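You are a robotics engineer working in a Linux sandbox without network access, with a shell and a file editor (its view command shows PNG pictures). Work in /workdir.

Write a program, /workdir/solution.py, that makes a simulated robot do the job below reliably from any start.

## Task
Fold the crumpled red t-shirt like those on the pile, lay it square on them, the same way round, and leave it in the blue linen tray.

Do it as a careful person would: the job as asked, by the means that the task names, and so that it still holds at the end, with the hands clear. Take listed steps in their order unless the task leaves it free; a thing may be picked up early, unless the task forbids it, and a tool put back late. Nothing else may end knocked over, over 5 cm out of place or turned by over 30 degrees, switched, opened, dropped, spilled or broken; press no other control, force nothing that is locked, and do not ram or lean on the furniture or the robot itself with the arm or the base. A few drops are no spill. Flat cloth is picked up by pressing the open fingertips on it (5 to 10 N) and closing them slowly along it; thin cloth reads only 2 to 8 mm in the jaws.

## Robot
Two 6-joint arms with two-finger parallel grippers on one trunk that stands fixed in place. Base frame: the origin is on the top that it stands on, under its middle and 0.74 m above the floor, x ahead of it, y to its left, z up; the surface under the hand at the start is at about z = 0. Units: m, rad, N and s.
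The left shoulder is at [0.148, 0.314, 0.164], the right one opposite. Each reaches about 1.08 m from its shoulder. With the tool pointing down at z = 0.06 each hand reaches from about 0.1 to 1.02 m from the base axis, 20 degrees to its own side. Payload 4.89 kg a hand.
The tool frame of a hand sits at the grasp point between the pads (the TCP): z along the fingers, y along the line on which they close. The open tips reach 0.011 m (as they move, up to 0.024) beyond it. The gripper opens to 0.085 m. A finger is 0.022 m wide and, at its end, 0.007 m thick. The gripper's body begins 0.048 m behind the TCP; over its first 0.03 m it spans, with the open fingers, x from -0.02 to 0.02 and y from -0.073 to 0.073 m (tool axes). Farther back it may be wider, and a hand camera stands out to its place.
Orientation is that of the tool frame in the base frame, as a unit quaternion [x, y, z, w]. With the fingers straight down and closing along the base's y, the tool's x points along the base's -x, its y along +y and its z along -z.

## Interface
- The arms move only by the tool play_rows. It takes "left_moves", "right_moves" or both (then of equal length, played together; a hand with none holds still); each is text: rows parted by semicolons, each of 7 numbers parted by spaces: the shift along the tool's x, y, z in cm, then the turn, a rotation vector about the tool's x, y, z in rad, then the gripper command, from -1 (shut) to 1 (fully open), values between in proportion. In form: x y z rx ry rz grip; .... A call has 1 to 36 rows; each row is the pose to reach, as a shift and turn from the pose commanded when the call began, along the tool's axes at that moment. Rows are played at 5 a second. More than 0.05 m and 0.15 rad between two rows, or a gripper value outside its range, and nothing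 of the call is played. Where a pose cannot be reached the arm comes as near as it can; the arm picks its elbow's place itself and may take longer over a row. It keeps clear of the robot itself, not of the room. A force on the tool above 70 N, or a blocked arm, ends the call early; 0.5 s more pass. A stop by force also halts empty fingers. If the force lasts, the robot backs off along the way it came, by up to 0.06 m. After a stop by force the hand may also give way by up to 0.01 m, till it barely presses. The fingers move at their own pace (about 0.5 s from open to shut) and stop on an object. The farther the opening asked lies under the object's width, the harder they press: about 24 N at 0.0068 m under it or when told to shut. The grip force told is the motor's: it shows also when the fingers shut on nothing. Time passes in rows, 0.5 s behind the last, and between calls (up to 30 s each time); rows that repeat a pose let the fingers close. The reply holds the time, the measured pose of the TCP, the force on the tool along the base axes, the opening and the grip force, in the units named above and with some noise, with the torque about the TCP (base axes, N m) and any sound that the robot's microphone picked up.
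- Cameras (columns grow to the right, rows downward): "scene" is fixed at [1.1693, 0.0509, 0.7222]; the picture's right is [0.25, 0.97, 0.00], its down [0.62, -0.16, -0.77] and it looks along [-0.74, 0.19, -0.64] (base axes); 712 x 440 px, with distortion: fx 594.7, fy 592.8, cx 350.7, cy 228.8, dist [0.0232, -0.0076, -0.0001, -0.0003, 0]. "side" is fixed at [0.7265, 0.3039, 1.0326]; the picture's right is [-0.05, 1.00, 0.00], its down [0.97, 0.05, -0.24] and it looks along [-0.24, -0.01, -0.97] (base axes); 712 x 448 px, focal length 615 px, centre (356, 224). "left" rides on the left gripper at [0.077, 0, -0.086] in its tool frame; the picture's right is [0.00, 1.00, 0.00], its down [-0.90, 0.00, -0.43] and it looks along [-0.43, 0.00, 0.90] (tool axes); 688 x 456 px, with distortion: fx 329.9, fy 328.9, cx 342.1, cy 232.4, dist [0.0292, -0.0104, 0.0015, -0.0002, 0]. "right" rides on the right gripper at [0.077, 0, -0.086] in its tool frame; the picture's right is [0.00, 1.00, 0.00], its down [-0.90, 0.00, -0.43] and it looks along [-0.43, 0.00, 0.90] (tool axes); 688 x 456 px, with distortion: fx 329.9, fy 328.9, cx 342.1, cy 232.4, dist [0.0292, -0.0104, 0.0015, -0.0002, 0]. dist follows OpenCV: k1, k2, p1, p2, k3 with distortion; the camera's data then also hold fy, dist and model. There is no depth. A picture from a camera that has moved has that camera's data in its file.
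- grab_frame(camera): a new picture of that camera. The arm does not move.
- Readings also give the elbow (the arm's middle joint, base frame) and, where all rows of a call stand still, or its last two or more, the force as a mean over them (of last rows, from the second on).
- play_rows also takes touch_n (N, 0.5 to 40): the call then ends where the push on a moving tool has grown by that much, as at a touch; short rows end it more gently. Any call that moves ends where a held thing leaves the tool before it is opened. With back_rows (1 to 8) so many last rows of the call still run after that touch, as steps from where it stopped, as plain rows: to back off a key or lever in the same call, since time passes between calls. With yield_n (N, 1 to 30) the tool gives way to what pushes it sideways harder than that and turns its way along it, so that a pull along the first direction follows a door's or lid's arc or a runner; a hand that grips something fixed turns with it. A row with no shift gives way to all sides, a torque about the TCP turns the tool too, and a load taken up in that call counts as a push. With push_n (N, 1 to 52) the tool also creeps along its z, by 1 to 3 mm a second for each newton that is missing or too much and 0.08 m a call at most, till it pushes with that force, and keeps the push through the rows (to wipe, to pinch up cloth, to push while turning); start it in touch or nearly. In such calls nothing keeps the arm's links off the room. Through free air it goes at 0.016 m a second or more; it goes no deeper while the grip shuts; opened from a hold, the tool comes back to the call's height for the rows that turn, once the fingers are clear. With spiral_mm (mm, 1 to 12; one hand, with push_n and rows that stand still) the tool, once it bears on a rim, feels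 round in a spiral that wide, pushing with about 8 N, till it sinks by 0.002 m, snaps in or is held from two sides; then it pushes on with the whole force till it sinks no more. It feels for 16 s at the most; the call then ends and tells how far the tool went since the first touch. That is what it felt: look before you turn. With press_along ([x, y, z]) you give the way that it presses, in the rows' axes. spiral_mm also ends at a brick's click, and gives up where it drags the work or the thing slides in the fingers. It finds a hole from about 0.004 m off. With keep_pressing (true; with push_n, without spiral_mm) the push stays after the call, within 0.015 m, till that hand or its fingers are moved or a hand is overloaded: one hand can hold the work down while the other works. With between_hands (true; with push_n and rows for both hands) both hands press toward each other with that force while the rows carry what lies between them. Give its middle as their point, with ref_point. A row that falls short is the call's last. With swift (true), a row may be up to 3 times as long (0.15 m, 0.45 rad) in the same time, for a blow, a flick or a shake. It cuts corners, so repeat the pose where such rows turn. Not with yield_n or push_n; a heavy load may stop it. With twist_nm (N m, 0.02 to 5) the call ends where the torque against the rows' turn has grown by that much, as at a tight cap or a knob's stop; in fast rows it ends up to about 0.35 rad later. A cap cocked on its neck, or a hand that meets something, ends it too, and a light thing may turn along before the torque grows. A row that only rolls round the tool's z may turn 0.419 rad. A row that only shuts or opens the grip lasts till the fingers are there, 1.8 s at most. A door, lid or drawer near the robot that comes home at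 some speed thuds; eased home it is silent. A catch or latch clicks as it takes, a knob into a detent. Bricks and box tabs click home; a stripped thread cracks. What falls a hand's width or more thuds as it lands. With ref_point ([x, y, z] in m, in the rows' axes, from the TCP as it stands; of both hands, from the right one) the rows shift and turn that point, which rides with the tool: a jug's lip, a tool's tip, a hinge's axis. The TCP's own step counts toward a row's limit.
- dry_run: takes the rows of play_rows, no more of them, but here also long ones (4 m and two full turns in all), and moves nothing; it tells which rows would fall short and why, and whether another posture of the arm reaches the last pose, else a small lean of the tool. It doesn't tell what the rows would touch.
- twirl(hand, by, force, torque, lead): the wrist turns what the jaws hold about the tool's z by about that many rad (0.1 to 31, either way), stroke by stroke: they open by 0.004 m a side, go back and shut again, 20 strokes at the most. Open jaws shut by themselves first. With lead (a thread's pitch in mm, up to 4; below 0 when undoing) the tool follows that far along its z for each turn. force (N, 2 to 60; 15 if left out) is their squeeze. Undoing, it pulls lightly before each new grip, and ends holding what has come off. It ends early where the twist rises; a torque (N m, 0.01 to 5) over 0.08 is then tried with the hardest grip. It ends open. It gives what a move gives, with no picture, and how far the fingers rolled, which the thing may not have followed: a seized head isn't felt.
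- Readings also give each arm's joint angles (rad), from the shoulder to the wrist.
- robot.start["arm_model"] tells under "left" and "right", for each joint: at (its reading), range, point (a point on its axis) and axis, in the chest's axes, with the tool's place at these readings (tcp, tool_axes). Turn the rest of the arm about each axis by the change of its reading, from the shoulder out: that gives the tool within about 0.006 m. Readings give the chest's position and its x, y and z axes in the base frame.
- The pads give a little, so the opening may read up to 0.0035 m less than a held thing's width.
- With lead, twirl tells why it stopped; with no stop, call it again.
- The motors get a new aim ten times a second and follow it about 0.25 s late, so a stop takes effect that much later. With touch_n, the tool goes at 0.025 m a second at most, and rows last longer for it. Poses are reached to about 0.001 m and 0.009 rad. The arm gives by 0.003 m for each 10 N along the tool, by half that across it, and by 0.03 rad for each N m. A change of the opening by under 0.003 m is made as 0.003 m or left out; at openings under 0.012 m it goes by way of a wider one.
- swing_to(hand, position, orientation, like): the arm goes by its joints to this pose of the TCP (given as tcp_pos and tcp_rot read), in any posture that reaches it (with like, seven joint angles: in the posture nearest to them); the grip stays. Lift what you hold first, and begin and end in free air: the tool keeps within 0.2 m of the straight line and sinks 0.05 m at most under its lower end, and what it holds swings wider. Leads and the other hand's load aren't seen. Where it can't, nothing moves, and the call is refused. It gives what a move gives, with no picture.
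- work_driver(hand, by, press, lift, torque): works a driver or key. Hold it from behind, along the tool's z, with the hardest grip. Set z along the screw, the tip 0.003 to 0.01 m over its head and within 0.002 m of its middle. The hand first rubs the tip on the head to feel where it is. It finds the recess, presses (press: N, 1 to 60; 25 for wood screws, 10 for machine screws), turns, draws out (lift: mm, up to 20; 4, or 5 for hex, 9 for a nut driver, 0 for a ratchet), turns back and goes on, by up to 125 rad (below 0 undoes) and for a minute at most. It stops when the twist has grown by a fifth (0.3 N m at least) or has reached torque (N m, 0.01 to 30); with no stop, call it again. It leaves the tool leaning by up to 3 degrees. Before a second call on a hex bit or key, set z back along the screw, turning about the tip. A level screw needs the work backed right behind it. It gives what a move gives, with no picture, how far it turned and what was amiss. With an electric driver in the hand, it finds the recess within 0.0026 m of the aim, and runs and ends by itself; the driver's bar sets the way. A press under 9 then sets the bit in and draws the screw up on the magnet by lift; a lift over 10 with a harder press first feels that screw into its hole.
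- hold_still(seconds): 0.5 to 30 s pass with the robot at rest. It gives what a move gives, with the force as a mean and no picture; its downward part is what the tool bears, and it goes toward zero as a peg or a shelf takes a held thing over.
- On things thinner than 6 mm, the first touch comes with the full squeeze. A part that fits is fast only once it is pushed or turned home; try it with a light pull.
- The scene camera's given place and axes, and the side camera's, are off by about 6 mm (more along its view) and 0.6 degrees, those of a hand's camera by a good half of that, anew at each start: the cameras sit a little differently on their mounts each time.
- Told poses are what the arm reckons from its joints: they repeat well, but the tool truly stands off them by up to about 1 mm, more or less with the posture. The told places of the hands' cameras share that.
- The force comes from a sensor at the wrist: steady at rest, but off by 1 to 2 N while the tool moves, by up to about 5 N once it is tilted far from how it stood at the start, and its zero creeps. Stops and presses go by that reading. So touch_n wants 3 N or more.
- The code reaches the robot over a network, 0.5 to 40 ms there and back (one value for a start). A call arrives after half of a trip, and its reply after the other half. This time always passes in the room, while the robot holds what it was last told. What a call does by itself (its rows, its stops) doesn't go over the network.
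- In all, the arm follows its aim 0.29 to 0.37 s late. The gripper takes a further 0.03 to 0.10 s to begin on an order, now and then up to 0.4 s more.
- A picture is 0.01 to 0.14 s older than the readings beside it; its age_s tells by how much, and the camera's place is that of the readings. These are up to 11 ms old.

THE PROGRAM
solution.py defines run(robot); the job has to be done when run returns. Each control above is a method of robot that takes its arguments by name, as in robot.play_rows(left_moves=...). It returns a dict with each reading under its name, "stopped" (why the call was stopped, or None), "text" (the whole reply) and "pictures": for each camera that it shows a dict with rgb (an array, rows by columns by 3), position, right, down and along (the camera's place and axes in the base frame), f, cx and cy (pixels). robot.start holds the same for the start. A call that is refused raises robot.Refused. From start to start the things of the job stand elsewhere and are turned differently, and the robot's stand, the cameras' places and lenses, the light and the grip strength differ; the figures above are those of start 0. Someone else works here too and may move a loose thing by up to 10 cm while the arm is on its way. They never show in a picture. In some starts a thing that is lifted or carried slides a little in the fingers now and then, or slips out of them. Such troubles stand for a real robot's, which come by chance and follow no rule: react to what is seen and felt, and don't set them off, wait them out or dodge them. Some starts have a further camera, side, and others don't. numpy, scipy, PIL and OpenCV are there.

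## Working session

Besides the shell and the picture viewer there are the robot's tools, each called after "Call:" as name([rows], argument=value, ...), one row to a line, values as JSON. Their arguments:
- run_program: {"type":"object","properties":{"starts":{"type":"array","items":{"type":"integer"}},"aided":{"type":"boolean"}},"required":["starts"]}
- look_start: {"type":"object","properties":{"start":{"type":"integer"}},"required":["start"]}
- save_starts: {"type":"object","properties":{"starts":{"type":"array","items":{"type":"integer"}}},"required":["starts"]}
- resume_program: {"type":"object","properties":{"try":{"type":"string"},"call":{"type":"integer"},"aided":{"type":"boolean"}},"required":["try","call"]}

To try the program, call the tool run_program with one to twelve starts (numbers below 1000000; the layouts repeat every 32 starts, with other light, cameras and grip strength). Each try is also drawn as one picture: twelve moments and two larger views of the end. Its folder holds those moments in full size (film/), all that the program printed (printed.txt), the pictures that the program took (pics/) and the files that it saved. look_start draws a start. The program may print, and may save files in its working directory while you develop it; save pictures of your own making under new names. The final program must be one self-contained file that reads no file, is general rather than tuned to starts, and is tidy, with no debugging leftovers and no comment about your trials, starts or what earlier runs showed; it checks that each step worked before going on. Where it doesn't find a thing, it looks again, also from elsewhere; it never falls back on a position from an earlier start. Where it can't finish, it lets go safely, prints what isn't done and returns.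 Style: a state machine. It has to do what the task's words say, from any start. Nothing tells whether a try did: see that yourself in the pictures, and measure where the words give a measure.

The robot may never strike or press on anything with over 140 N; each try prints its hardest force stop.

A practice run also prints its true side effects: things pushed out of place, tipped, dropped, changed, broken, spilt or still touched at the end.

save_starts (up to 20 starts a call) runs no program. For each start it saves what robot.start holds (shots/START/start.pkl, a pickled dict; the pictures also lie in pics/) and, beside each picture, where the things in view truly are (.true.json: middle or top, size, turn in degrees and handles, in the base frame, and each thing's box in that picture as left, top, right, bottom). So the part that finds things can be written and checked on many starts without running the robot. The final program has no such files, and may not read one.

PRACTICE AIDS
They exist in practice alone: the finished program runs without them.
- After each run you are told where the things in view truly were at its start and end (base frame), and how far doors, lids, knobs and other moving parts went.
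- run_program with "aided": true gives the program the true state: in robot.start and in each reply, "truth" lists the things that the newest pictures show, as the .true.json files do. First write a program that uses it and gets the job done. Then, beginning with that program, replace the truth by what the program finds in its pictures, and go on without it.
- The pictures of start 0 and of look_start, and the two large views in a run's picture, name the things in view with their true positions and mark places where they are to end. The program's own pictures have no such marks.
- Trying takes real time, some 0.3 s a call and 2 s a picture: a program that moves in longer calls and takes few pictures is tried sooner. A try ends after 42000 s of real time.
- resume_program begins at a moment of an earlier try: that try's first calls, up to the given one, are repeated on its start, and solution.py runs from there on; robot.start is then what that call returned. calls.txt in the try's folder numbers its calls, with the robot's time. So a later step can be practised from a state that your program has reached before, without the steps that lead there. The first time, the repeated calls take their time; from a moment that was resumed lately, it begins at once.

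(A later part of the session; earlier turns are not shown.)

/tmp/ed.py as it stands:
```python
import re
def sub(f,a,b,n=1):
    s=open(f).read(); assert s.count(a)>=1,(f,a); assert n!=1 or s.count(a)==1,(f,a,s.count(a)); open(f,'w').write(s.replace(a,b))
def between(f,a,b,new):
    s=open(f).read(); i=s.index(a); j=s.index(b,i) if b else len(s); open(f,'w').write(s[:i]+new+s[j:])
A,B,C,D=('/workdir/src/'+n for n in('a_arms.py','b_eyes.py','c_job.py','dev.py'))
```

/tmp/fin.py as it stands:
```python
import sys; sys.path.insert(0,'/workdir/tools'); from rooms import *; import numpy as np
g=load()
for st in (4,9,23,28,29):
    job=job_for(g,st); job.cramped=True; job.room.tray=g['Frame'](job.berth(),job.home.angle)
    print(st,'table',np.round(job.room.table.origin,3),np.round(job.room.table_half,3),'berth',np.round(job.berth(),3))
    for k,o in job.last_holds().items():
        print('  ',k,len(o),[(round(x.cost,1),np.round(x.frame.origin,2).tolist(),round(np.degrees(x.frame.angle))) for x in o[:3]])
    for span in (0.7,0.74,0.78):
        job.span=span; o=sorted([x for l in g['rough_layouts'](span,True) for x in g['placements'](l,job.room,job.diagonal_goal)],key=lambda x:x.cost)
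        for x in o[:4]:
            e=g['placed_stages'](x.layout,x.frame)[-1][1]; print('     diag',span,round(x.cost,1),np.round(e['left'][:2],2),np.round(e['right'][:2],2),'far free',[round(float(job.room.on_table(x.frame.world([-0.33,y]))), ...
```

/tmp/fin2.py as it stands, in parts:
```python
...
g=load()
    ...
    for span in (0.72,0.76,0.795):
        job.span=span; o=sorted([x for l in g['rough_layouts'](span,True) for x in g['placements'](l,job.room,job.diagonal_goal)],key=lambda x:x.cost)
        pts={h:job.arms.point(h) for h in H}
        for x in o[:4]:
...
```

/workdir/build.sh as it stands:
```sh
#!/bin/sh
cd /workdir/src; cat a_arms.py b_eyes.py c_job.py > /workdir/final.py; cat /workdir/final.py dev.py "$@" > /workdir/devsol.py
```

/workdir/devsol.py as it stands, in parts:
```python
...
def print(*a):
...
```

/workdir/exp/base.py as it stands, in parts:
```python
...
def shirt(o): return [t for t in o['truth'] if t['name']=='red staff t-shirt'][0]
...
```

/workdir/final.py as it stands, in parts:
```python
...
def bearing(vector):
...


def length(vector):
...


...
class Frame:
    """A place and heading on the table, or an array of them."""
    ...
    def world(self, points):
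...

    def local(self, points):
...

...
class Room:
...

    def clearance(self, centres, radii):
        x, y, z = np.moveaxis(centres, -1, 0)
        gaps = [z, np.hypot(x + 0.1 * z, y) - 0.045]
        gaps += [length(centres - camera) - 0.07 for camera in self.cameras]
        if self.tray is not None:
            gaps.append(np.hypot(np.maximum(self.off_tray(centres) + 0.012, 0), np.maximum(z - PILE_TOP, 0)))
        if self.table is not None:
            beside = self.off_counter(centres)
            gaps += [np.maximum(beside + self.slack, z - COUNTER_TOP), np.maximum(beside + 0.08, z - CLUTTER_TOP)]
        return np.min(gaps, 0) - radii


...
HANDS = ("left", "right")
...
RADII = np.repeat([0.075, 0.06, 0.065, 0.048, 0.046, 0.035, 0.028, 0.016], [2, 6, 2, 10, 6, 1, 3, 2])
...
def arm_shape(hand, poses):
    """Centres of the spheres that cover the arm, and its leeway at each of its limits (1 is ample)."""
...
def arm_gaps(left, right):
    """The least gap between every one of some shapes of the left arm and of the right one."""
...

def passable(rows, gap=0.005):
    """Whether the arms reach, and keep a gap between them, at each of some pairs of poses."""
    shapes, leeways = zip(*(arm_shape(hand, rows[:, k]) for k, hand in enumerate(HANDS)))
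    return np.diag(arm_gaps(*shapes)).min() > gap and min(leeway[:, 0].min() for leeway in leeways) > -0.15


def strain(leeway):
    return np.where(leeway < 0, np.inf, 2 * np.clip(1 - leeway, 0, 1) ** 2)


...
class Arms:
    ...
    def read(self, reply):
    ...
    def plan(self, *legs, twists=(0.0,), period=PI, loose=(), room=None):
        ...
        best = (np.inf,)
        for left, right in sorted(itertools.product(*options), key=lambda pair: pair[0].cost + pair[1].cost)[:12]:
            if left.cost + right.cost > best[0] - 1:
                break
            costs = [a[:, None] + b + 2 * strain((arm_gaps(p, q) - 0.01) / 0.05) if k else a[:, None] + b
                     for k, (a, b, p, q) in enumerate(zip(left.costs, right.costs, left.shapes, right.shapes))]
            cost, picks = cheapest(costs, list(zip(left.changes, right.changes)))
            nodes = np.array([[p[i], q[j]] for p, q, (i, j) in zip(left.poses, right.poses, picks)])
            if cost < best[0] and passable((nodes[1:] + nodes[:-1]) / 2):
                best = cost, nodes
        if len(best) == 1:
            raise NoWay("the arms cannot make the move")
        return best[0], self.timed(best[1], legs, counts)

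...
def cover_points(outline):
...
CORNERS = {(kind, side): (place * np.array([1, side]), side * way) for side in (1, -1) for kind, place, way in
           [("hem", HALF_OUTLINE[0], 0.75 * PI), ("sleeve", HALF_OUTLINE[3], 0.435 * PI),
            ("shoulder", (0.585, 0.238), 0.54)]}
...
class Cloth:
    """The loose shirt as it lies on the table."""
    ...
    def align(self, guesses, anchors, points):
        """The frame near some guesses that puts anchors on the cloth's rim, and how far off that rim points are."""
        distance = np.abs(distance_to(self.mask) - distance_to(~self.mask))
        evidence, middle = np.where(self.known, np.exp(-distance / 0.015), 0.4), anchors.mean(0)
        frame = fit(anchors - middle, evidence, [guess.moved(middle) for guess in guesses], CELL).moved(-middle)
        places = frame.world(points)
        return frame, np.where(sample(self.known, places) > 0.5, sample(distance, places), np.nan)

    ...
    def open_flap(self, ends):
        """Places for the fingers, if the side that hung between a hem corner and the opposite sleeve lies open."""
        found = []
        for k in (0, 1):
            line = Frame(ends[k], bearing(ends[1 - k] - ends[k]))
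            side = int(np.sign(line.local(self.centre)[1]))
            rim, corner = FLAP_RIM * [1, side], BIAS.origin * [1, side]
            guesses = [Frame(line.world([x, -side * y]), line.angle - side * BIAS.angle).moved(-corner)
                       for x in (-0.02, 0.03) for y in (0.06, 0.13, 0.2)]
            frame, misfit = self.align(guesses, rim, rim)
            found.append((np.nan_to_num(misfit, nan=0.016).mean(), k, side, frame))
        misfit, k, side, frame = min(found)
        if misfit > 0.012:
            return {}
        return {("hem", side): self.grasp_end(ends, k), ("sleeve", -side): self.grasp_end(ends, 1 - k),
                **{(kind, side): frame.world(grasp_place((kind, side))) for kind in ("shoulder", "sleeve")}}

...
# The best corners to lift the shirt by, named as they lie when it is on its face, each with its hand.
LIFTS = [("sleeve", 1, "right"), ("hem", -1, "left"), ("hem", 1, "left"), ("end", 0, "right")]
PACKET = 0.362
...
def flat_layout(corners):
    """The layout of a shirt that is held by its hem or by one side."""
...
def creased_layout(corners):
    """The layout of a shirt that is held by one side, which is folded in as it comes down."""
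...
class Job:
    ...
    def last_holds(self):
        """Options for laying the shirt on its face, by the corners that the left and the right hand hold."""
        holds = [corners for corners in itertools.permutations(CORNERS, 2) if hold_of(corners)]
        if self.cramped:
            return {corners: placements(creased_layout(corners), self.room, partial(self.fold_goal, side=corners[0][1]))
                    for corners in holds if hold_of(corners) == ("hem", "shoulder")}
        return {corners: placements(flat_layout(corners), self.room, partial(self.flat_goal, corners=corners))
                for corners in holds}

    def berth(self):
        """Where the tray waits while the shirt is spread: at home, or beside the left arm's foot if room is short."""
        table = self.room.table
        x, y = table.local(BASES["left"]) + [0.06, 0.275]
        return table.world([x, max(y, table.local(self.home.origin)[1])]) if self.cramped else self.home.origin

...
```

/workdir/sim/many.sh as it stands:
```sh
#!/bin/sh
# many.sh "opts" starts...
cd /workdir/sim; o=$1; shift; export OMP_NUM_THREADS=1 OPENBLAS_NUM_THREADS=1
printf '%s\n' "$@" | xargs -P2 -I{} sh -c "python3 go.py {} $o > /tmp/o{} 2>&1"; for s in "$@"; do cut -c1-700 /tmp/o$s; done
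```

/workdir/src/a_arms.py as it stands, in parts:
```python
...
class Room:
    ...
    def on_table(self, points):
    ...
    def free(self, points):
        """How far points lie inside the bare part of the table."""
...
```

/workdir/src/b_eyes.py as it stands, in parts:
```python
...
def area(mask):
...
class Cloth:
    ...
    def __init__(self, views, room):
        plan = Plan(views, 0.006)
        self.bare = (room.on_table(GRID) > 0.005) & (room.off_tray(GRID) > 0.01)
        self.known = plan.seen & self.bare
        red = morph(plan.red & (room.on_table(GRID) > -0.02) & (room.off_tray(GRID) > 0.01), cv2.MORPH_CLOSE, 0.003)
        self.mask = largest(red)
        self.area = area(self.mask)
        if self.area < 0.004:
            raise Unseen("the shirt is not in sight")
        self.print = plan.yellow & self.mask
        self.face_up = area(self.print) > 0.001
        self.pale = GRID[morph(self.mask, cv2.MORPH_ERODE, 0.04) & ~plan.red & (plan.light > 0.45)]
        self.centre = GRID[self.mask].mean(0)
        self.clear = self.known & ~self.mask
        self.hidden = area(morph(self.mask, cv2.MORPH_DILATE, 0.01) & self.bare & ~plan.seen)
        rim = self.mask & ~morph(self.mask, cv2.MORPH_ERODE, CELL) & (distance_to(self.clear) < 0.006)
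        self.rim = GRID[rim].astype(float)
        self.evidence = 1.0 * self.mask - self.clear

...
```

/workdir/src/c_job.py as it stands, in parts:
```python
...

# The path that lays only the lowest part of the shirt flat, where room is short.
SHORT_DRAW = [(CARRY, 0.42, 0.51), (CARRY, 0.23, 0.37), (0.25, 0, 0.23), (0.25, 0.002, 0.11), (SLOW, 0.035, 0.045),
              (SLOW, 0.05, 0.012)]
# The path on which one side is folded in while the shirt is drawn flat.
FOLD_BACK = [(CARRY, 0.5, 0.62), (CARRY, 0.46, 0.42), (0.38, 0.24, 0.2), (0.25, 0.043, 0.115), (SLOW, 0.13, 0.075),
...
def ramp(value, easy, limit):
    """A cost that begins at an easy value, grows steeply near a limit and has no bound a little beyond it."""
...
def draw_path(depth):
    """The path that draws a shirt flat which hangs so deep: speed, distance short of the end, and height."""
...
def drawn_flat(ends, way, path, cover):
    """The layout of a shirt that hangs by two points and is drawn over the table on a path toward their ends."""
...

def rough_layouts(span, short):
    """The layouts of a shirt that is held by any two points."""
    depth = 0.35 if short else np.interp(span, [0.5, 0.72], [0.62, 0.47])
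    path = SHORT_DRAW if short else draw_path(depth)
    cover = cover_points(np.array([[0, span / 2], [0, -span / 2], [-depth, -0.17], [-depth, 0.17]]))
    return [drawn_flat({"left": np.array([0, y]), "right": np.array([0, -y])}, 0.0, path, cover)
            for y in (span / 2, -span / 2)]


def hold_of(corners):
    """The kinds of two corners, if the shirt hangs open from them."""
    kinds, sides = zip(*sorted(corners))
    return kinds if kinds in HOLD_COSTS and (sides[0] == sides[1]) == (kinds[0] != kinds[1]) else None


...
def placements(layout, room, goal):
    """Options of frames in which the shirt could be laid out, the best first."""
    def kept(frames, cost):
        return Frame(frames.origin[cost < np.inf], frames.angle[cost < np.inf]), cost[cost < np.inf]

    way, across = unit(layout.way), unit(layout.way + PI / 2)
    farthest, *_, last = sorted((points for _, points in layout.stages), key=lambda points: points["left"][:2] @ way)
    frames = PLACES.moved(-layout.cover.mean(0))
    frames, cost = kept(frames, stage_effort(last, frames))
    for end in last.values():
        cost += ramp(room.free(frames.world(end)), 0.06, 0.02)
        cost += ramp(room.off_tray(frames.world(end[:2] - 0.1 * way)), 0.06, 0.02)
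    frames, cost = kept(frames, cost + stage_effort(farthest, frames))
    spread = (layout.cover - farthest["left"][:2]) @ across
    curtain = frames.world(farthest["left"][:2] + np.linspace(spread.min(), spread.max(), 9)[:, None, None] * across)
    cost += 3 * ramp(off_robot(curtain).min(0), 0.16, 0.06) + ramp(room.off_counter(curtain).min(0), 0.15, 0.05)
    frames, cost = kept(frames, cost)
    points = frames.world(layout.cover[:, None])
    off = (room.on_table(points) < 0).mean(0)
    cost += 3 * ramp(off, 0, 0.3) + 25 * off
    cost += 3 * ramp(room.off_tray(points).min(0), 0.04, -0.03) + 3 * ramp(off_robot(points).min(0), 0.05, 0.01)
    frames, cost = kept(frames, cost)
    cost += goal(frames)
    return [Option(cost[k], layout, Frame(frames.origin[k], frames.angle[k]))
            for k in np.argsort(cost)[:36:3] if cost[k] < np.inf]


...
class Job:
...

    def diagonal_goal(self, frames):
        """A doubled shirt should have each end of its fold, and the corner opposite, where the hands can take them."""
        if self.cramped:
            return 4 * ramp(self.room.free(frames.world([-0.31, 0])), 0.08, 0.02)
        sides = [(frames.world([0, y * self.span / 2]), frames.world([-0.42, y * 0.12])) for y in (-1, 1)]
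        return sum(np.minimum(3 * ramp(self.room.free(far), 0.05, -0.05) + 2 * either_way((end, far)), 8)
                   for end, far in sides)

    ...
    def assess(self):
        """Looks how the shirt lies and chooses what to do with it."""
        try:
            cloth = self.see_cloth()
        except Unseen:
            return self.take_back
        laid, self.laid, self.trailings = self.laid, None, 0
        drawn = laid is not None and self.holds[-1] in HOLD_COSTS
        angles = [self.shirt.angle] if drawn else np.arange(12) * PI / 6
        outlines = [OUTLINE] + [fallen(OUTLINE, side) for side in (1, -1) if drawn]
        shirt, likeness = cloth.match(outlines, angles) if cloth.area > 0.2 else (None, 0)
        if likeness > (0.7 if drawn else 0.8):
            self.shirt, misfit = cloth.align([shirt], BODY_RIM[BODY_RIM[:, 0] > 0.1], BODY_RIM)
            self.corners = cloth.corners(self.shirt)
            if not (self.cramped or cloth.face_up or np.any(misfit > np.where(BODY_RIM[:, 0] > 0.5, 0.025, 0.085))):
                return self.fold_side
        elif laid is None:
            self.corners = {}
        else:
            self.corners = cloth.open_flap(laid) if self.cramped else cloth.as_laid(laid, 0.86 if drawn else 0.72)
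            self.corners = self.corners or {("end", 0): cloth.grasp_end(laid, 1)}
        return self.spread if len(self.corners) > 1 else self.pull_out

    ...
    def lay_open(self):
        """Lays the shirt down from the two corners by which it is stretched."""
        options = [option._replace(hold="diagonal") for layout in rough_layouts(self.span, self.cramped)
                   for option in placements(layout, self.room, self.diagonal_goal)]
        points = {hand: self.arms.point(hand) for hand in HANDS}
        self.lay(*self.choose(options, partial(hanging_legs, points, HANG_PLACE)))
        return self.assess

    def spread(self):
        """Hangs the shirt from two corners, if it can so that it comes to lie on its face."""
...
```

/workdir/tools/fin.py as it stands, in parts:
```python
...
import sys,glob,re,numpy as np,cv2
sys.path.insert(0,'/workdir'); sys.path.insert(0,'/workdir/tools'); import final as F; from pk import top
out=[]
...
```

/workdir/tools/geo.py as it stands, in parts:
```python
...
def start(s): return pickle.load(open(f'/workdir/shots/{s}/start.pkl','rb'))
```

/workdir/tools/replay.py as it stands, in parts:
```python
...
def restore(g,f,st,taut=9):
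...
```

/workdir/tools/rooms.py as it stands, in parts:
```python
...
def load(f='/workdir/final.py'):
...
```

```bash
cd /workdir; grep -h "align" sim/out/4/log.txt sim/out/9/log.txt | cut -c1-200 | head -8; ls sim/out/4/d*; python3 tools/dm.py 4 420 $(ls sim/out/4/d*pull_out* | sed -n '2~2p' | head -5) $(ls sim/out/9/d*pull_out* | sed -n '2~2p'| head -7); grep -n "HIT" sim/world.py | cut -c1-400
```

```text
   52s t= 77.5 #49   align (0.427,0.104,-70.9) mm [-1, -1, -1, -1, -1, -1, -1, -1, -1, -1, -1, -1, -1, -1, -1, -1, -1, -1, -1, -1, -1, -1, -1, -1, -1, -1, -1, -1, -1, -1, -1, -1, -1, -1, -1, -1, -1, -
   52s t= 77.5 #49   align (0.231,-0.302,6.9) mm [-1, -1, -1, -1, -1, -1, -1, -1, -1, -1, -1, -1, -1, -1, -1, -1, -1, -1, -1, -1, -1, -1, -1, -1, -1, -1, -1, -1, -1, -1, -1, -1, -1, -1, -1, -1, -1, -1
   71s t=114.3 #65   align (0.510,1.090,-137.4) mm [-1, -1, -1, -1, -1, -1, -1, -1, -1, -1, -1, -1, -1, -1, -1, -1, -1, -1, -1, -1, -1, -1, -1, -1, -1, -1, -1, -1, -1, -1, -1, -1, -1, -1, -1, -1, -1, 
   71s t=114.3 #65   align (0.073,-0.047,88.8) mm [-1, -1, -1, -1, -1, -1, -1, -1, -1, -1, -1, -1, -1, -1, -1, -1, -1, -1, -1, -1, -1, -1, -1, -1, -1, -1, -1, -1, -1, -1, -1, -1, -1, -1, -1, -1, -1, -
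   88s t=152.3 #84   align (0.304,0.672,-152.7) mm [-1, -1, -1, -1, -1, -1, -1, -1, -1, -1, -1, -1, -1, -1, -1, -1, -1, -1, -1, -1, -1, -1, -1, -1, -1, -1, -1, -1, -1, -1, -1, -1, -1, -1, -1, -1, -1, 
   88s t=152.3 #84   align (0.061,-0.064,82.1) mm [-1, -1, -1, -1, -1, -1, -1, -1, -1, -1, -1, -1, -1, -1, -1, -1, -1, -1, -1, -1, -1, -1, -1, -1, -1, -1, -1, -1, -1, -1, -1, -1, -1, -1, -1, -1, -1, -
  126s t=224.9 #117   align (0.288,0.740,-154.3) mm [-1, -1, -1, -1, -1, -1, -1, -1, -1, -1, -1, -1, -1, -1, -1, -1, -1, -1, -1, -1, -1, -1, -1, -1, -1, -1, -1, -1, -1, -1, -1, -1, -1, -1, -1, -1, -1,
  126s t=224.9 #117   align (0.009,-0.047,78.5) mm [-1, -1, -1, -1, -1, -1, -1, -1, -1, -1, -1, -1, -1, -1, -1, -1, -1, -1, -1, -1, -1, -1, -1, -1, -1, -1, -1, -1, -1, -1, -1, -1, -1, -1, -1, -1, -1, 
sim/out/4/d01_pile.jpg
sim/out/4/d02_table.jpg
sim/out/4/d03_pull_out.jpg
sim/out/4/d04_take_far_end.jpg
sim/out/4/d05_take_far_end.jpg
sim/out/4/d06_pull_out.jpg
sim/out/4/d07_take_far_end.jpg
sim/out/4/d08_pull_out.jpg
sim/out/4/d09_pull_out.jpg
sim/out/4/d10_take_far_end.jpg
sim/out/4/d11_pull_out.jpg
sim/out/4/d12_pull_out.jpg
sim/out/4/d13_take_far_end.jpg
sim/out/4/d14_take_far_end.jpg
sim/out/4/d15_take_far_end.jpg
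sim/out/4/d16_pull_out.jpg
sim/out/4/d17_pull_out.jpg
sim/out/4/d18_take_far_end.jpg
sim/out/4/d19_take_far_end.jpg
sim/out/4/d20_take_far_end.jpg
sim/out/4/d21_pull_out.jpg
sim/out/4/d22_pull_out.jpg
sim/out/4/d23_take_far_end.jpg
sim/out/4/d24_take_far_end.jpg
125:                    if e[a]>0.012: s.note('HIT tray from above'); continue
160:            if d<0: s.note(f'HIT box{i} {h} {d:.3f} at {np.round(p,2)}')
162:        if d.min()<0: s.note(f'HIT mast {h} {d.min():.3f}')
164:        if t[2]<s.ground(t)-0.008 and s.g[h]<0.3: s.note(f'HIT tips {h} {t[2]-s.ground(t):.3f}')
181:            if d<0: s.note(f'HIT arms {d:.3f}')
```

View /workdir/view/o.jpg

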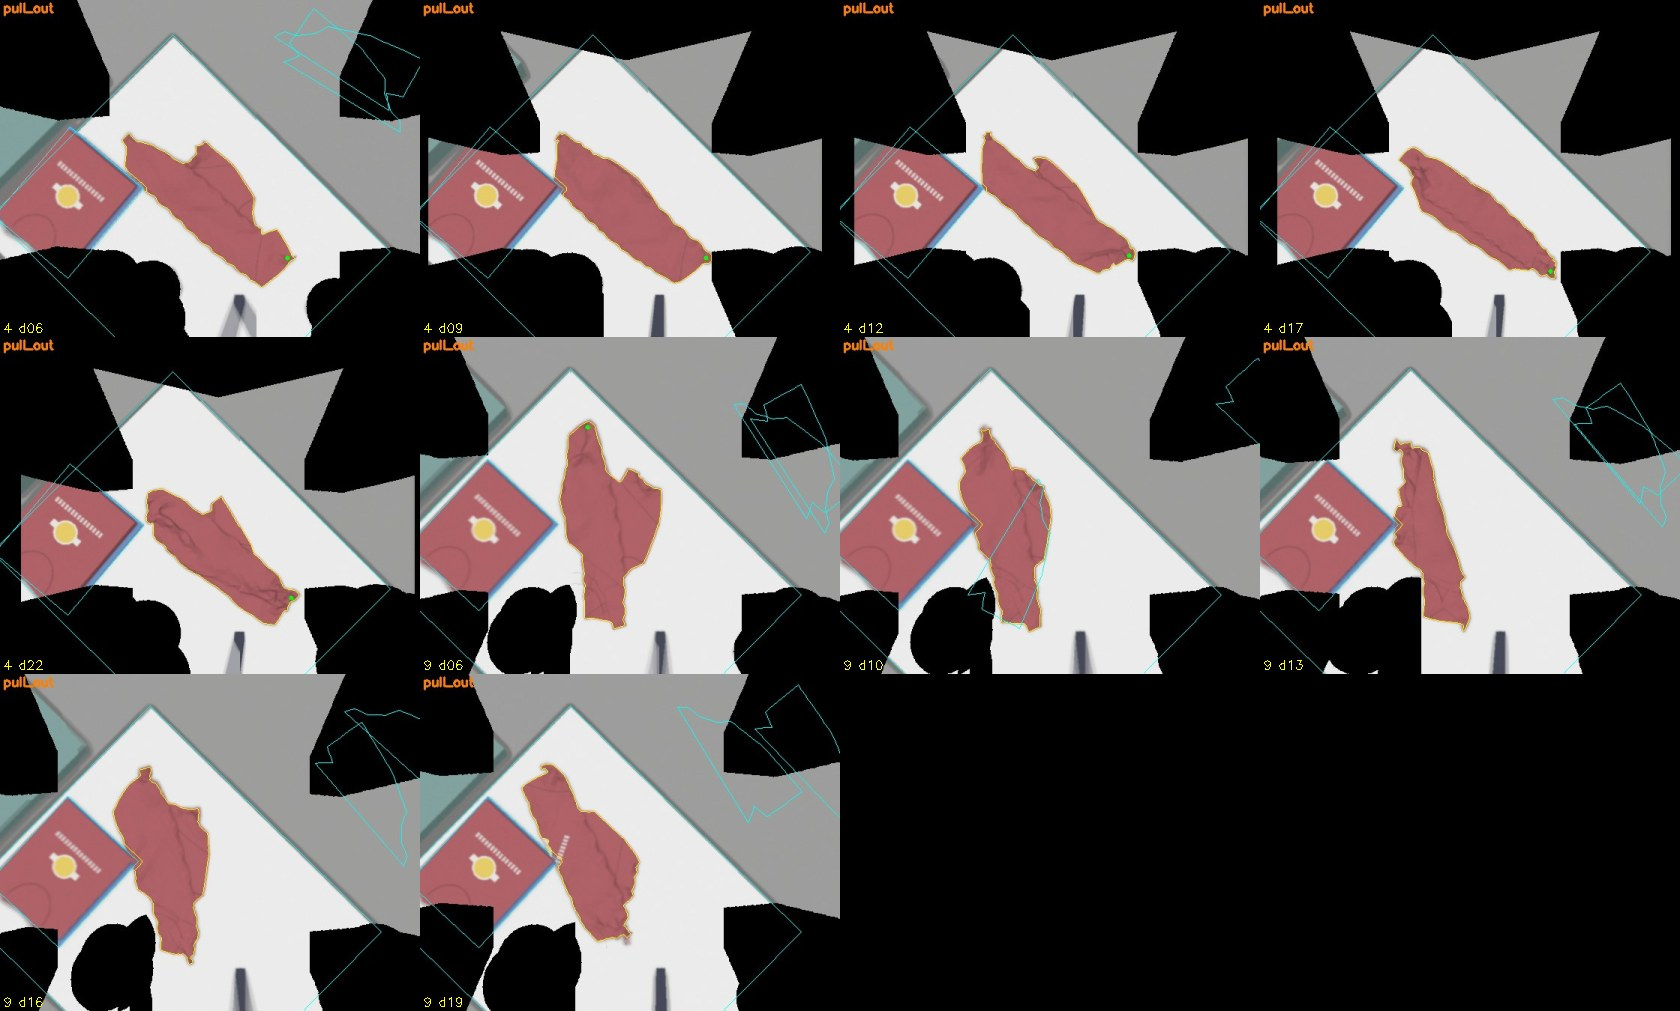

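```bash
cd /workdir; cat > /tmp/e4.py <<'E'
exec(open('/tmp/ed.py').read())
sub(B,'''        evidence, middle = np.where(self.known, np.exp(-distance / 0.015), 0.4), anchors.mean(0)
''','''        evidence, middle = np.where(self.known, np.exp(-distance / 0.015), 0.4 * (distance < 0.04)), anchors.mean(0)
''')
sub(B,'for y in (0.06, 0.13, 0.2)]','for y in (0.03, 0.09, 0.15)]')
E
python3 /tmp/e4.py; ./build.sh; cat > /tmp/flap2.py <<'E'
import glob,re,pickle,numpy as np,cv2,sys
sys.path.insert(0,'/workdir'); from final import *
for run in sorted(glob.glob('runs/01[2-7]_*')):
    log=open(run+'/log.txt').read()
    for m in re.finditer(r'#(\d+) STATE lay_open',log):
        rest=log[m.end():]; st=list(re.finditer(r'#(\d+) STATE (\w+)',rest))
        if len(st)<2 or st[0][2]!='assess': continue
        A=pickle.load(open(f'{run}/s{int(st[0][1]):03d}_assess.pkl','rb')); S=pickle.load(open(f'{run}/s{int(st[1][1]):03d}_{st[1][2]}.pkl','rb'))
        ends=A['job']['laid']; c=Cloth.__new__(Cloth); c.__dict__.update(S['cloth']); d=re.search(r'doubled iou (\S+)',rest[:st[1].start()])
        o=c.open_flap(ends); line=Frame(ends.mean(0),bearing(ends[1]-ends[0]))
        print(run,m[1],d and d[1],round(A['job']['span'],3),{k[0][:2]+str(k[1]):None if v is None else np.round(line.local(v),3).tolist() for k,v in o.items()})
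E
python3 /tmp/flap2.py
```

```text
runs/012_start0 51 0.921 0.79 {'he1': [-0.34, -0.007], 'sl-1': [0.401, 0.011], 'sh1': [-0.016, 0.379], 'sl1': [-0.16, 0.395]}
runs/012_start21 39 0.915 0.781 {'he1': [-0.382, 0.007], 'sl-1': [0.355, 0.003], 'sh1': [-0.03, 0.377], 'sl1': [-0.173, 0.4]}
runs/012_start3 26 0.919 0.75 {'he1': [-0.358, -0.002], 'sl-1': [0.369, -0.014], 'sh1': [0.046, 0.359], 'sl1': [-0.091, 0.405]}
runs/012_start7 39 0.897 0.737 {'he1': [-0.321, -0.013], 'sl-1': [0.383, -0.007], 'sh1': [0.071, 0.342], 'sl1': [-0.07, 0.375]}
runs/013_start11 39 0.909 0.779 {'he1': [-0.377, 0.007], 'sl-1': [0.343, -0.02], 'sh1': [-0.045, 0.359], 'sl1': [-0.189, 0.377]}
runs/013_start13 39 0.894 0.715 {'he1': [-0.317, -0.005], 'sl-1': [0.371, 0.011], 'sh1': [-0.017, 0.348], 'sl1': [-0.161, 0.363]}
runs/013_start7 26 0.906 0.767 {'he1': [-0.374, -0.007], 'sl-1': [0.38, -0.003], 'sh1': [0.03, 0.367], 'sl1': [-0.11, 0.404]}
runs/013_start8 26 0.821 0.743 {}
runs/014_start33 26 0.925 0.795 {'he1': [-0.389, 0.004], 'sl-1': [0.38, -0.002], 'sh1': [-0.016, 0.396], 'sl1': [-0.158, 0.427]}
runs/014_start34 39 0.784 0.739 {}
runs/014_start37 26 0.618 0.767 {}
runs/014_start37 55 0.785 0.795 {}
runs/014_start46 39 0.920 0.783 {'he-1': [-0.371, 0.001], 'sl1': [0.374, -0.0], 'sh-1': [0.001, -0.385], 'sl-1': [-0.141, -0.415]}
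runs/015_start38 26 0.810 0.765 {}
runs/015_start42 39 0.907 0.76 {'he1': [-0.367, 0.015], 'sl-1': [0.37, -0.003], 'sh1': [-0.015, 0.391], 'sl1': [-0.159, 0.409]}
runs/015_start47 39 0.899 0.761 {'he1': [-0.31, -0.004], 'sl-1': [0.395, 0.009], 'sh1': [0.007, 0.359], 'sl1': [-0.137, 0.373]}
runs/015_start48 43 0.909 0.778 {'he-1': [-0.37, 0.0], 'sl1': [0.375, 0.004], 'sh-1': [0.005, -0.406], 'sl-1': [-0.137, -0.436]}
runs/016_start41 38 None 0.717 {'he1': [-0.371, -0.005], 'sl-1': [0.343, -0.012], 'sh1': [-0.071, 0.376], 'sl1': [-0.216, 0.391]}
runs/016_start41 150 0.854 0.733 {}
runs/016_start50 39 0.888 0.77 {'he1': [-0.337, -0.011], 'sl-1': [0.388, 0.002], 'sh1': [-0.004, 0.38], 'sl1': [-0.148, 0.399]}
runs/016_start51 26 0.886 0.778 {}
runs/016_start51 95 0.800 0.767 {}
runs/016_start56 52 0.896 0.745 {'he1': [-0.32, -0.005], 'sl-1': [0.38, 0.017], 'sh1': [-0.02, 0.385], 'sl1': [-0.162, 0.412]}
runs/017_start36 51 0.730 0.77 {}
runs/017_start36 83 0.916 0.794 {'he1': [-0.381, 0.008], 'sl-1': [0.401, -0.014], 'sh1': [-0.001, 0.397], 'sl1': [-0.144, 0.422]}
runs/017_start36 109 0.691 0.771 {}
runs/017_start36 135 0.734 0.793 {}
runs/017_start49 26 0.922 0.758 {'he1': [-0.376, 0.007], 'sl-1': [0.364, 0.009], 'sh1': [0.04, 0.358], 'sl1': [-0.097, 0.404]}
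runs/017_start52 55 0.924 0.794 {'he1': [-0.389, -0.004], 'sl-1': [0.362, -0.011], 'sh1': [-0.038, 0.408], 'sl1': [-0.181, 0.434]}
runs/017_start57 39 0.905 0.767 {'he1': [-0.354, -0.004], 'sl-1': [0.384, -0.0], 'sh1': [0.049, 0.356], 'sl1': [-0.09, 0.398]}
```

```bash
cd /workdir; cat > /tmp/e5.py <<'E'
exec(open('/tmp/ed.py').read())
between(C,'# The path that lays only the lowest','# The path on which one side','')
between(C,'def rough_layouts(','def hold_of(','''def rough_layouts(span, short):
    """The layouts of a shirt that is held by any two points, and drawn so much less far than it hangs."""
    depth = np.interp(span, [0.5, 0.72], [0.62, 0.47])
    path = [(speed, max(back - short, 0), height) for speed, back, height in draw_path(depth)]
    cover = cover_points(np.array([[0, span / 2], [0, -span / 2], [short - depth, -0.17], [short - depth, 0.17]]))
    return [drawn_flat({"left": np.array([0, y]), "right": np.array([0, -y])}, 0.0, path, cover)
            for y in (span / 2, -span / 2)]


''')
sub(C,'rough_layouts(self.span, self.cramped)','rough_layouts(self.span, 0.11 * self.cramped)')
sub(B,'for y in (0.03, 0.09, 0.15)]','for y in (0.03, 0.08, 0.13)]')
E
python3 /tmp/e5.py; ./build.sh; sed -i 's/span,True/span,0.11/' /tmp/fin.py /tmp/fin2.py; python3 /tmp/fin2.py | grep diag; time sim/many.sh "states=30 max_miss=4" 4 9;  python3 tools/dm.py 4 420 $(ls sim/out/4/d*pull_out* sim/out/4/d*spread*| sed -n '2~1p' | head -6) $(ls sim/out/9/d*pull_out* sim/out/9/d*spread*| sed -n '2~1p'| head -6)
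```

```text
     diag 0.72 9.2 [0.69 0.41] [-0.01  0.22] far free 0.105 0
     diag 0.72 9.6 [0.71 0.41] [0.01 0.22] far free 0.091 0
     diag 0.72 10.1 [0.71 0.39] [0.01 0.2 ] far free 0.077 1
     diag 0.72 10.2 [0.73 0.39] [0.03 0.2 ] far free 0.063 0
     diag 0.76 11.2 [0.69 0.41] [-0.05  0.22] far free 0.118 0
     diag 0.76 12.3 [0.67 0.41] [-0.07  0.22] far free 0.132 1
     diag 0.76 12.9 [0.69 0.43] [-0.05  0.24] far free 0.132 0
     diag 0.76 13.2 [-0.07  0.2 ] [0.67 0.39] far free 0.118 1
     diag 0.795 12.8 [0.73 0.33] [-0.05  0.23] far free 0.102 0
     diag 0.795 13.6 [0.71 0.33] [-0.07  0.23] far free 0.116 1
     diag 0.795 14.0 [0.77 0.33] [-0.01  0.23] far free 0.074 0
     diag 0.795 14.7 [-0.05  0.21] [0.73 0.31] far free 0.088 1
     diag 0.72 6.5 [0.46 0.41] [ 0.02 -0.16] far free 0.043 1
     diag 0.72 7.6 [0.5  0.43] [ 0.06 -0.14] far free 0.029 1
     diag 0.72 9.2 [0.5  0.45] [ 0.06 -0.12] far free 0.044 1
     diag 0.72 10.6 [0.5  0.41] [ 0.06 -0.16] far free 0.015 1
     diag 0.76 8.1 [0.47 0.42] [ 0.01 -0.18] far free 0.041 1
     diag 0.76 10.0 [0.47 0.44] [ 0.01 -0.16] far free 0.056 1
     diag 0.76 11.8 [0.45 0.42] [-0.01 -0.18] far free 0.055 1
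     diag 0.76 12.3 [0.49 0.46] [ 0.03 -0.14] far free 0.056 1
     diag 0.795 10.9 [0.48 0.44] [ 0.  -0.2] far free 0.041 1
     diag 0.795 13.1 [0.5  0.44] [ 0.02 -0.2 ] far free 0.027 1
     diag 0.795 13.9 [-0.05  0.21] [0.73 0.31] far free 0.133 0
     diag 0.795 14.0 [0.71 0.33] [-0.07  0.23] far free 0.161 1
4 125s t=227 (np.False_, 'tray 0.359 edges(near far right left) [-67.6  47.1  36.  -45.6] fill 0.01 neck [ 0.602 -0.427  0.616] up False top 0.642') []
   calibrate survey make_room assess pull_out trail take_far_end trail take_far_end lay_open assess pull_out trail take_far_end lay_open assess pull_out trail take_far_end trail take_far_end trail take_far_end lay_open assess pull_out trail take_far_end trail take_far_end
9 124s t=242 (np.False_, 'tray 0.353 edges(near far right left) [-55.9  34.9  18.7 -31.6] fill 0.50 neck [ 0.439 -0.19   0.537] up True top 0.739') [(70.3, 'HIT mast left -0.002'), (71.7, 'slip left 29 N')]
   calibrate survey make_room assess pull_out trail take_far_end trail take_far_end lay_open [lay_open: the cloth slipped out of the left hand] recover trail take_far_end lay_open assess pull_out trail take_far_end trail take_far_end trail take_far_end lay_open assess spread draw_flat trail take_far_end trail take_far_end
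real	2m5.965s
user	4m5.662s
sys	0m1.310s
ls: cannot access 'sim/out/4/d*spread*': No such file or directory
```

View /workdir/view/o.jpg

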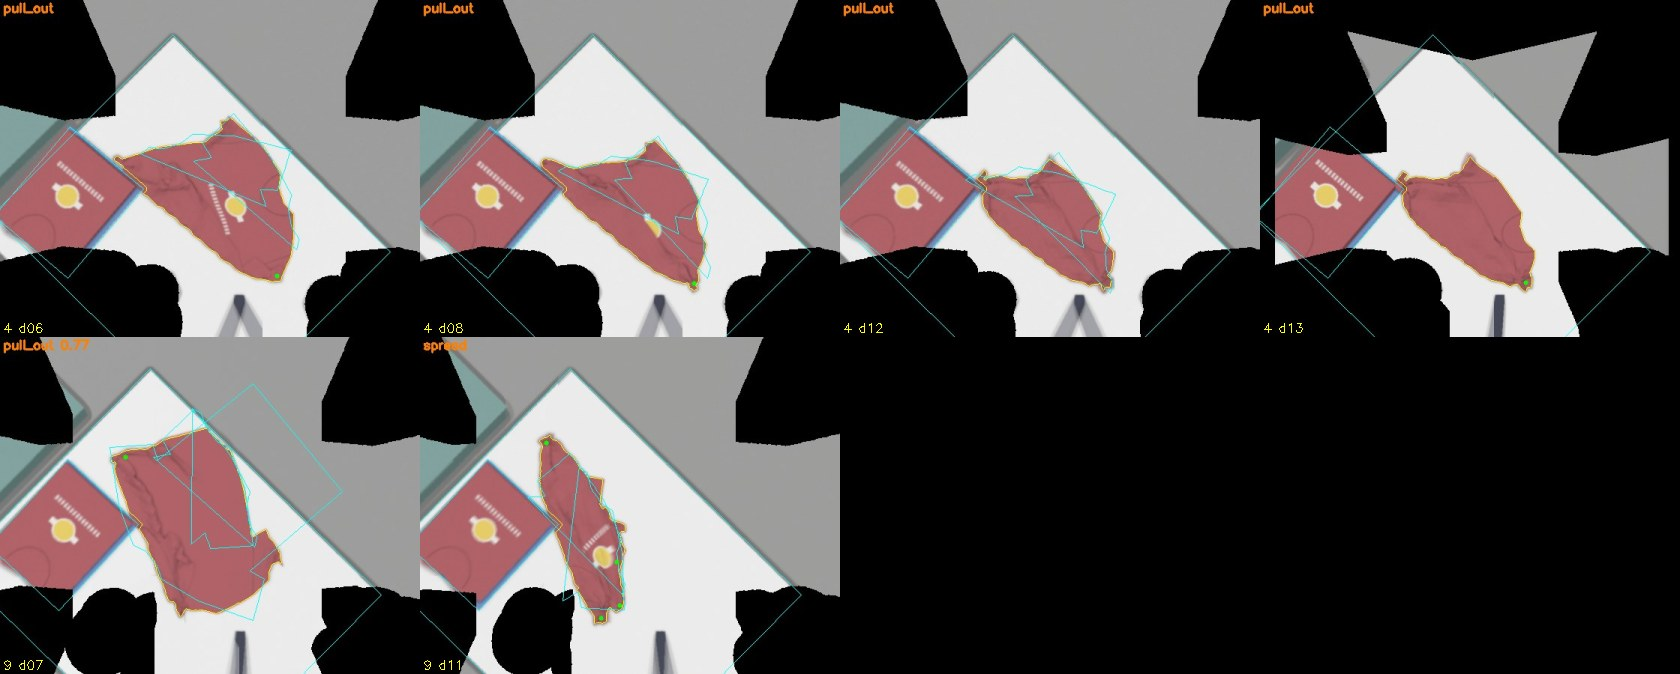

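```bash
cd /workdir; cat > /tmp/e6.py <<'E'
exec(open('/tmp/ed.py').read())
sub(B,"        if misfit > 0.012:\n","        if misfit > 0.012 or self.area < 0.125:\n")
sub(A,'''    def clearance(self, centres, radii):
        x, y, z = np.moveaxis(centres, -1, 0)
        gaps = [z, np.hypot(x + 0.1 * z, y) - 0.045]
        gaps += [length(centres - camera) - 0.07 for camera in self.cameras]
''','''    def off_posts(self, centres):
        """How far points in space are from the robot's mast and the fixed cameras."""
        x, y, z = np.moveaxis(centres, -1, 0)
        return np.min([np.hypot(x + 0.1 * z, y) - 0.045] + [length(centres - at) - 0.07 for at in self.cameras], 0)

    def clearance(self, centres, radii):
        z = centres[..., 2]
        gaps = [z, self.off_posts(centres)]
''')
between(A,'def passable(','def strain(','''def passable(rows, room):
    """Whether the arms reach, and keep clear of each other and of posts, at each of some pairs of poses."""
    shapes, leeways = zip(*(arm_shape(hand, rows[:, k]) for k, hand in enumerate(HANDS)))
    return (np.diag(arm_gaps(*shapes)).min() > 0.005 and np.array(leeways)[..., 0].min() > -0.15
            and (room.off_posts(np.array(shapes)) - RADII).min() > -0.008)


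''')
sub(A,'passable((nodes[1:] + nodes[:-1]) / 2)','passable((nodes[1:] + nodes[:-1]) / 2, self.room)')
sub(C,'''    frames, cost = kept(frames, cost)
    points = frames''','''    for share, hand in itertools.product((0.25, 0.5, 0.75), HANDS):
        cost += ramp(length(frames.world(farthest[hand] + share * (last[hand] - farthest[hand]))), 0.15, 0.1)
    frames, cost = kept(frames, cost)
    points = frames''')
E
python3 /tmp/e6.py; ./build.sh; grep -n "passable" src/*.py tools/*.py; python3 /tmp/fin2.py
```

```text
src/a_arms.py:239:def passable(rows, room):
src/a_arms.py:349:            if cost < best[0] and passable((nodes[1:] + nodes[:-1]) / 2, self.room):
9 [0.322 0.589]
   (('hem', 1), ('shoulder', 1)) 1 [(69.6, [0.63, 0.31], -142)]
   (('shoulder', 1), ('hem', 1)) 0 []
   (('hem', -1), ('shoulder', -1)) 7 [(38.4, [0.44, 0.28], -120), (42.0, [0.46, 0.28], -120), (46.3, [0.44, 0.24], -128)]
   (('shoulder', -1), ('hem', -1)) 2 [(84.2, [0.62, 0.34], -135), (95.1, [0.64, 0.36], -135)]
     diag 0.72 16.3 [0.75 0.37] [0.05 0.18] far free 0.035 1
     diag 0.72 17.6 [0.75 0.39] [0.05 0.2 ] far free 0.049 0
     diag 0.72 18.5 [0.78 0.33] [0.06 0.23] far free 0.048 0
     diag 0.72 19.3 [0.05 0.18] [0.75 0.37] far free 0.035 1
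     diag 0.76 18.5 [0.47 0.44] [ 0.01 -0.16] far free 0.01 1
     diag 0.76 20.4 [0.51 0.48] [ 0.05 -0.12] far free 0.011 1
     diag 0.76 25.7 [0.51 0.46] [ 0.05 -0.14] far free -0.003 1
     diag 0.76 28.6 [0.53 0.48] [ 0.07 -0.12] far free -0.003 1
     diag 0.795 20.6 [0.5  0.48] [ 0.02 -0.16] far free 0.01 1
     diag 0.795 23.9 [0.52 0.5 ] [ 0.04 -0.14] far free 0.01 1
     diag 0.795 27.9 [0.52 0.48] [ 0.04 -0.16] far free -0.004 1
     diag 0.795 29.9 [0.48 0.44] [ 0.  -0.2] far free -0.004 1
4 [0.291 0.557]
   (('hem', 1), ('shoulder', 1)) 2 [(52.7, [0.65, 0.29], -142), (64.4, [0.63, 0.29], -142)]
   (('shoulder', 1), ('hem', 1)) 0 []
   (('hem', -1), ('shoulder', -1)) 12 [(27.9, [0.52, 0.22], -128), (29.7, [0.54, 0.24], -128), (32.5, [0.42, 0.24], -120)]
   (('shoulder', -1), ('hem', -1)) 8 [(69.6, [0.64, 0.3], -135), (75.4, [0.64, 0.34], -135), (78.2, [0.64, 0.29], -142)]
     diag 0.72 6.5 [0.46 0.41] [ 0.02 -0.16] far free 0.043 1
     diag 0.72 7.6 [0.5  0.43] [ 0.06 -0.14] far free 0.029 1
     diag 0.72 9.2 [0.5  0.45] [ 0.06 -0.12] far free 0.044 1
     diag 0.72 10.6 [0.5  0.41] [ 0.06 -0.16] far free 0.015 1
     diag 0.76 8.1 [0.47 0.42] [ 0.01 -0.18] far free 0.041 1
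     diag 0.76 10.0 [0.47 0.44] [ 0.01 -0.16] far free 0.056 1
     diag 0.76 11.8 [0.45 0.42] [-0.01 -0.18] far free 0.055 1
     diag 0.76 13.3 [0.54 0.42] [ 0.01 -0.11] far free 0.04 1
     diag 0.795 10.9 [0.48 0.44] [ 0.  -0.2] far free 0.041 1
     diag 0.795 13.1 [0.5  0.44] [ 0.02 -0.2 ] far free 0.027 1
     diag 0.795 15.4 [0.56 0.44] [-0.01 -0.13] far free 0.039 1
     diag 0.795 16.1 [0.56 0.42] [-0.01 -0.15] far free 0.025 1
```

```bash
cd /workdir; cat > /tmp/e7.py <<'E'
exec(open('/tmp/ed.py').read())
sub(B,"self.face_up = area(self.print) > 0.001","self.face_up = area(self.print) > 0.0004")
sub(C,'''        options = [option._replace(hold="diagonal") for layout in rough_layouts(self.span, 0.11 * self.cramped)
                   for option in placements(layout, self.room, self.diagonal_goal)]''','''        options = [option._replace(hold="diagonal") for short in ((0.11, 0.145) if self.cramped else (0,))
                   for layout in rough_layouts(self.span, short)
                   for option in placements(layout, self.room, partial(self.diagonal_goal, short=short))]''')
sub(C,'def diagonal_goal(self, frames):','def diagonal_goal(self, frames, short):')
sub(C,'''        if self.cramped:
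            return 4 * ramp(self.room.free(frames.world([-0.31, 0])), 0.08, 0.02)''','''        if short:
            return 4 * ramp(self.room.free(frames.world([short - 0.42, 0])), 0.08, 0.02) + 120 * short''')
E
python3 /tmp/e7.py; ./build.sh; cat > /tmp/fin2.py <<'E'
import sys; sys.path.insert(0,'/workdir/tools'); from replay import *; import glob
g=load()
for f,st in (('runs/016_start41/s038_lay_open.pkl',9),('runs/017_start36/s083_lay_open.pkl',4)):
    for span in (0.72,0.76,0.795):
        job,r,S=restore(g,f,st); job.span=span; job.lay_open(); print(st,span,np.round(job.laid,2).tolist(),[np.round(c[0]['right'][-1],2).tolist() for c in r.calls],'edge',round(float(job.room.on_table(job.shirt.origin)),3), round(float(np.linalg.norm(job.expected-job.shirt.origin)),3))
E
python3 /tmp/fin2.py; cat src_v9/a_arms.py src_v9/b_eyes.py src_v9/c_job.py > /tmp/v9.py; cat > /tmp/regr.py <<'E'
import sys; sys.path.insert(0,'/workdir/tools'); from replay import *; import glob,re
G=[load('/tmp/v9.py'),load()]; n=0
for f in sorted(glob.glob('runs/01[5-7]_*/s*_*.pkl')):
    st=int(re.search(r'start(\d+)',f)[1]); name=f.split('/')[-1][5:-4]
    if name not in('lay_open','spread','trail','drape','fold_side') or st%32 in(4,9): continue
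    out=[]
    for g in G:
        job,r,S=restore(g,f,st); job.restart=None
        try: getattr(job,name)()
        except Exception as e: r.err=repr(e)[:50]
        out.append((np.array([np.r_[c[0].get('left',np.zeros((1,3)))[-1],c[0].get('right',np.zeros((1,3)))[-1]] for c in r.calls]),getattr(r,'err','')))
    (a,ea),(b,eb)=out; n+=1
    if a.shape!=b.shape or ea!=eb or (a.size and np.abs(a-b).max()>0.012): print(f,a.shape,b.shape,ea,eb,a.shape==b.shape and np.abs(a-b).max())
print(n)
E
time python3 /tmp/regr.py
```

```text
9 0.72 [[0.49, 0.44], [0.05, -0.13]] [[0.35, -0.36, 0.53], [0.06, -0.13, 0.03], [0.06, -0.13, 0.14]] edge 0.323 0.135
9 0.76 [[0.51, 0.45], [0.04, -0.15]] [[0.34, -0.38, 0.53], [0.05, -0.15, 0.03], [0.05, -0.15, 0.14]] edge 0.321 0.132
9 0.795 [[0.52, 0.47], [0.03, -0.16]] [[0.34, -0.38, 0.53], [0.04, -0.16, 0.03], [0.04, -0.16, 0.14]] edge 0.323 0.134
4 0.72 [[0.46, 0.41], [0.02, -0.16]] [[0.35, -0.41, 0.53], [0.03, -0.16, 0.03], [0.03, -0.16, 0.14]] edge 0.37 0.151
4 0.76 [[0.47, 0.42], [0.01, -0.18]] [[0.34, -0.43, 0.53], [0.02, -0.17, 0.03], [0.02, -0.17, 0.14]] edge 0.368 0.149
4 0.795 [[0.48, 0.44], [0.0, -0.2]] [[0.33, -0.44, 0.53], [0.01, -0.19, 0.03], [0.01, -0.19, 0.14]] edge 0.368 0.148
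runs/015_start47/s047_spread.pkl (3, 6) (3, 6)   0.08119745321730276
runs/016_start51/s047_spread.pkl (3, 6) (3, 6)   0.10378211522283587
70
real	4m3.437s
user	5m32.651s
sys	0m5.879s
```

```bash
cd /workdir; cat > /tmp/regr2.py <<'E'
import sys; sys.path.insert(0,'/workdir/tools'); from replay import *; import glob,re
G=[load('/tmp/v9.py'),load()]
for f,st in(('runs/015_start47/s047_spread.pkl',47),('runs/016_start51/s047_spread.pkl',51)):
    for g in G:
        job,r,S=restore(g,f,st); job.spread(); o=job.option; s=g['placed_stages'](o.layout,o.frame); print(st,round(o.cost,1),o.hold,o.frame.origin,round(np.degrees(o.frame.angle)),[s[k][1][h] for k in(0,-1) for h in H])
E
python3 /tmp/regr2.py
```

```text
47 16.1 ('hem', 'shoulder') [0.712 0.106] -150 [array([0.482, 0.456, 0.627]), array([0.007, 0.171, 0.627]), array([ 0.809, -0.09 ,  0.012]), array([ 0.334, -0.375,  0.012])]
47 17.4 ('hem', 'shoulder') [0.747 0.027] -158 [array([0.565, 0.404, 0.627]), array([0.057, 0.184, 0.627]), array([ 0.818, -0.181,  0.012]), array([ 0.31 , -0.401,  0.012])]
51 45.8 ('hem', 'sleeve') [ 0.164 -0.346] 45 [array([0.407, 0.4  , 0.729]), array([-0.033,  0.154,  0.729]), array([ 0.768, -0.245,  0.012]), array([ 0.329, -0.491,  0.012])]
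51 49.7 ('hem', 'sleeve') [ 0.175 -0.333] 38 [array([0.513, 0.375, 0.729]), array([0.046, 0.188, 0.729]), array([ 0.787, -0.311,  0.012]), array([ 0.32 , -0.498,  0.012])]
```

```bash
cd /workdir; cat > /tmp/e8.py <<'E'
exec(open('/tmp/ed.py').read())
between(C,'        holds = [corners for corners in itertools.permutations(CORNERS, 2) if hold_of(corners)]','    def berth(','''        if self.cramped:
            corners = ("hem", -1), ("shoulder", -1)
            return {corners: placements(creased_layout(corners), self.room, partial(self.fold_goal, side=-1))}
        return {corners: placements(flat_layout(corners), self.room, partial(self.flat_goal, corners=corners))
                for corners in itertools.permutations(CORNERS, 2) if hold_of(corners)}

''')
sub(C,'''LIFTS = [("sleeve", 1, "right"), ("hem", -1, "left"), ("hem", 1, "left"), ("end", 0, "right")]''','''LIFTS = [("sleeve", 1, "right"), ("hem", -1, "left"), ("shoulder", 1, "right"), ("hem", 1, "left"), ("end", 0, "right")]''')
E
python3 /tmp/e8.py; ./build.sh; awk 'length>120' final.py; time sim/many.sh "states=22 max_miss=3 'flat2=(0.46,0.078,-135,-1)'" 23 9; python3 tools/dm.py 4 420 $(ls sim/out/23/d* | sed -n '3,8p') $(ls sim/out/9/d* | sed -n '3,8p')
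```

```text
23 69s t=145 (np.False_, 'tray 0.008 edges(near far right left) [1.2 4.4 2.2 0.3] fill 0.83 neck [-0.176  0.004  0.014] up True top 0.083') []
   calibrate survey make_room assess spread pull_out trail take_far_end lay_open assess spread draw_flat fold_hem measure fetch_tray drape check finish
9 62s t=127 (np.False_, 'tray 0.353 edges(near far right left) [-38.4  37.6  54.2 -10.2] fill 0.45 neck [ 0.437 -0.505  0.003] up True top 0.032') []
   calibrate survey make_room assess spread pull_out trail take_far_end lay_open assess spread pull_out trail take_far_end lay_open assess spread pull_out trail take_far_end lay_open assess
real	1m11.069s
user	2m9.043s
sys	0m1.788s
```

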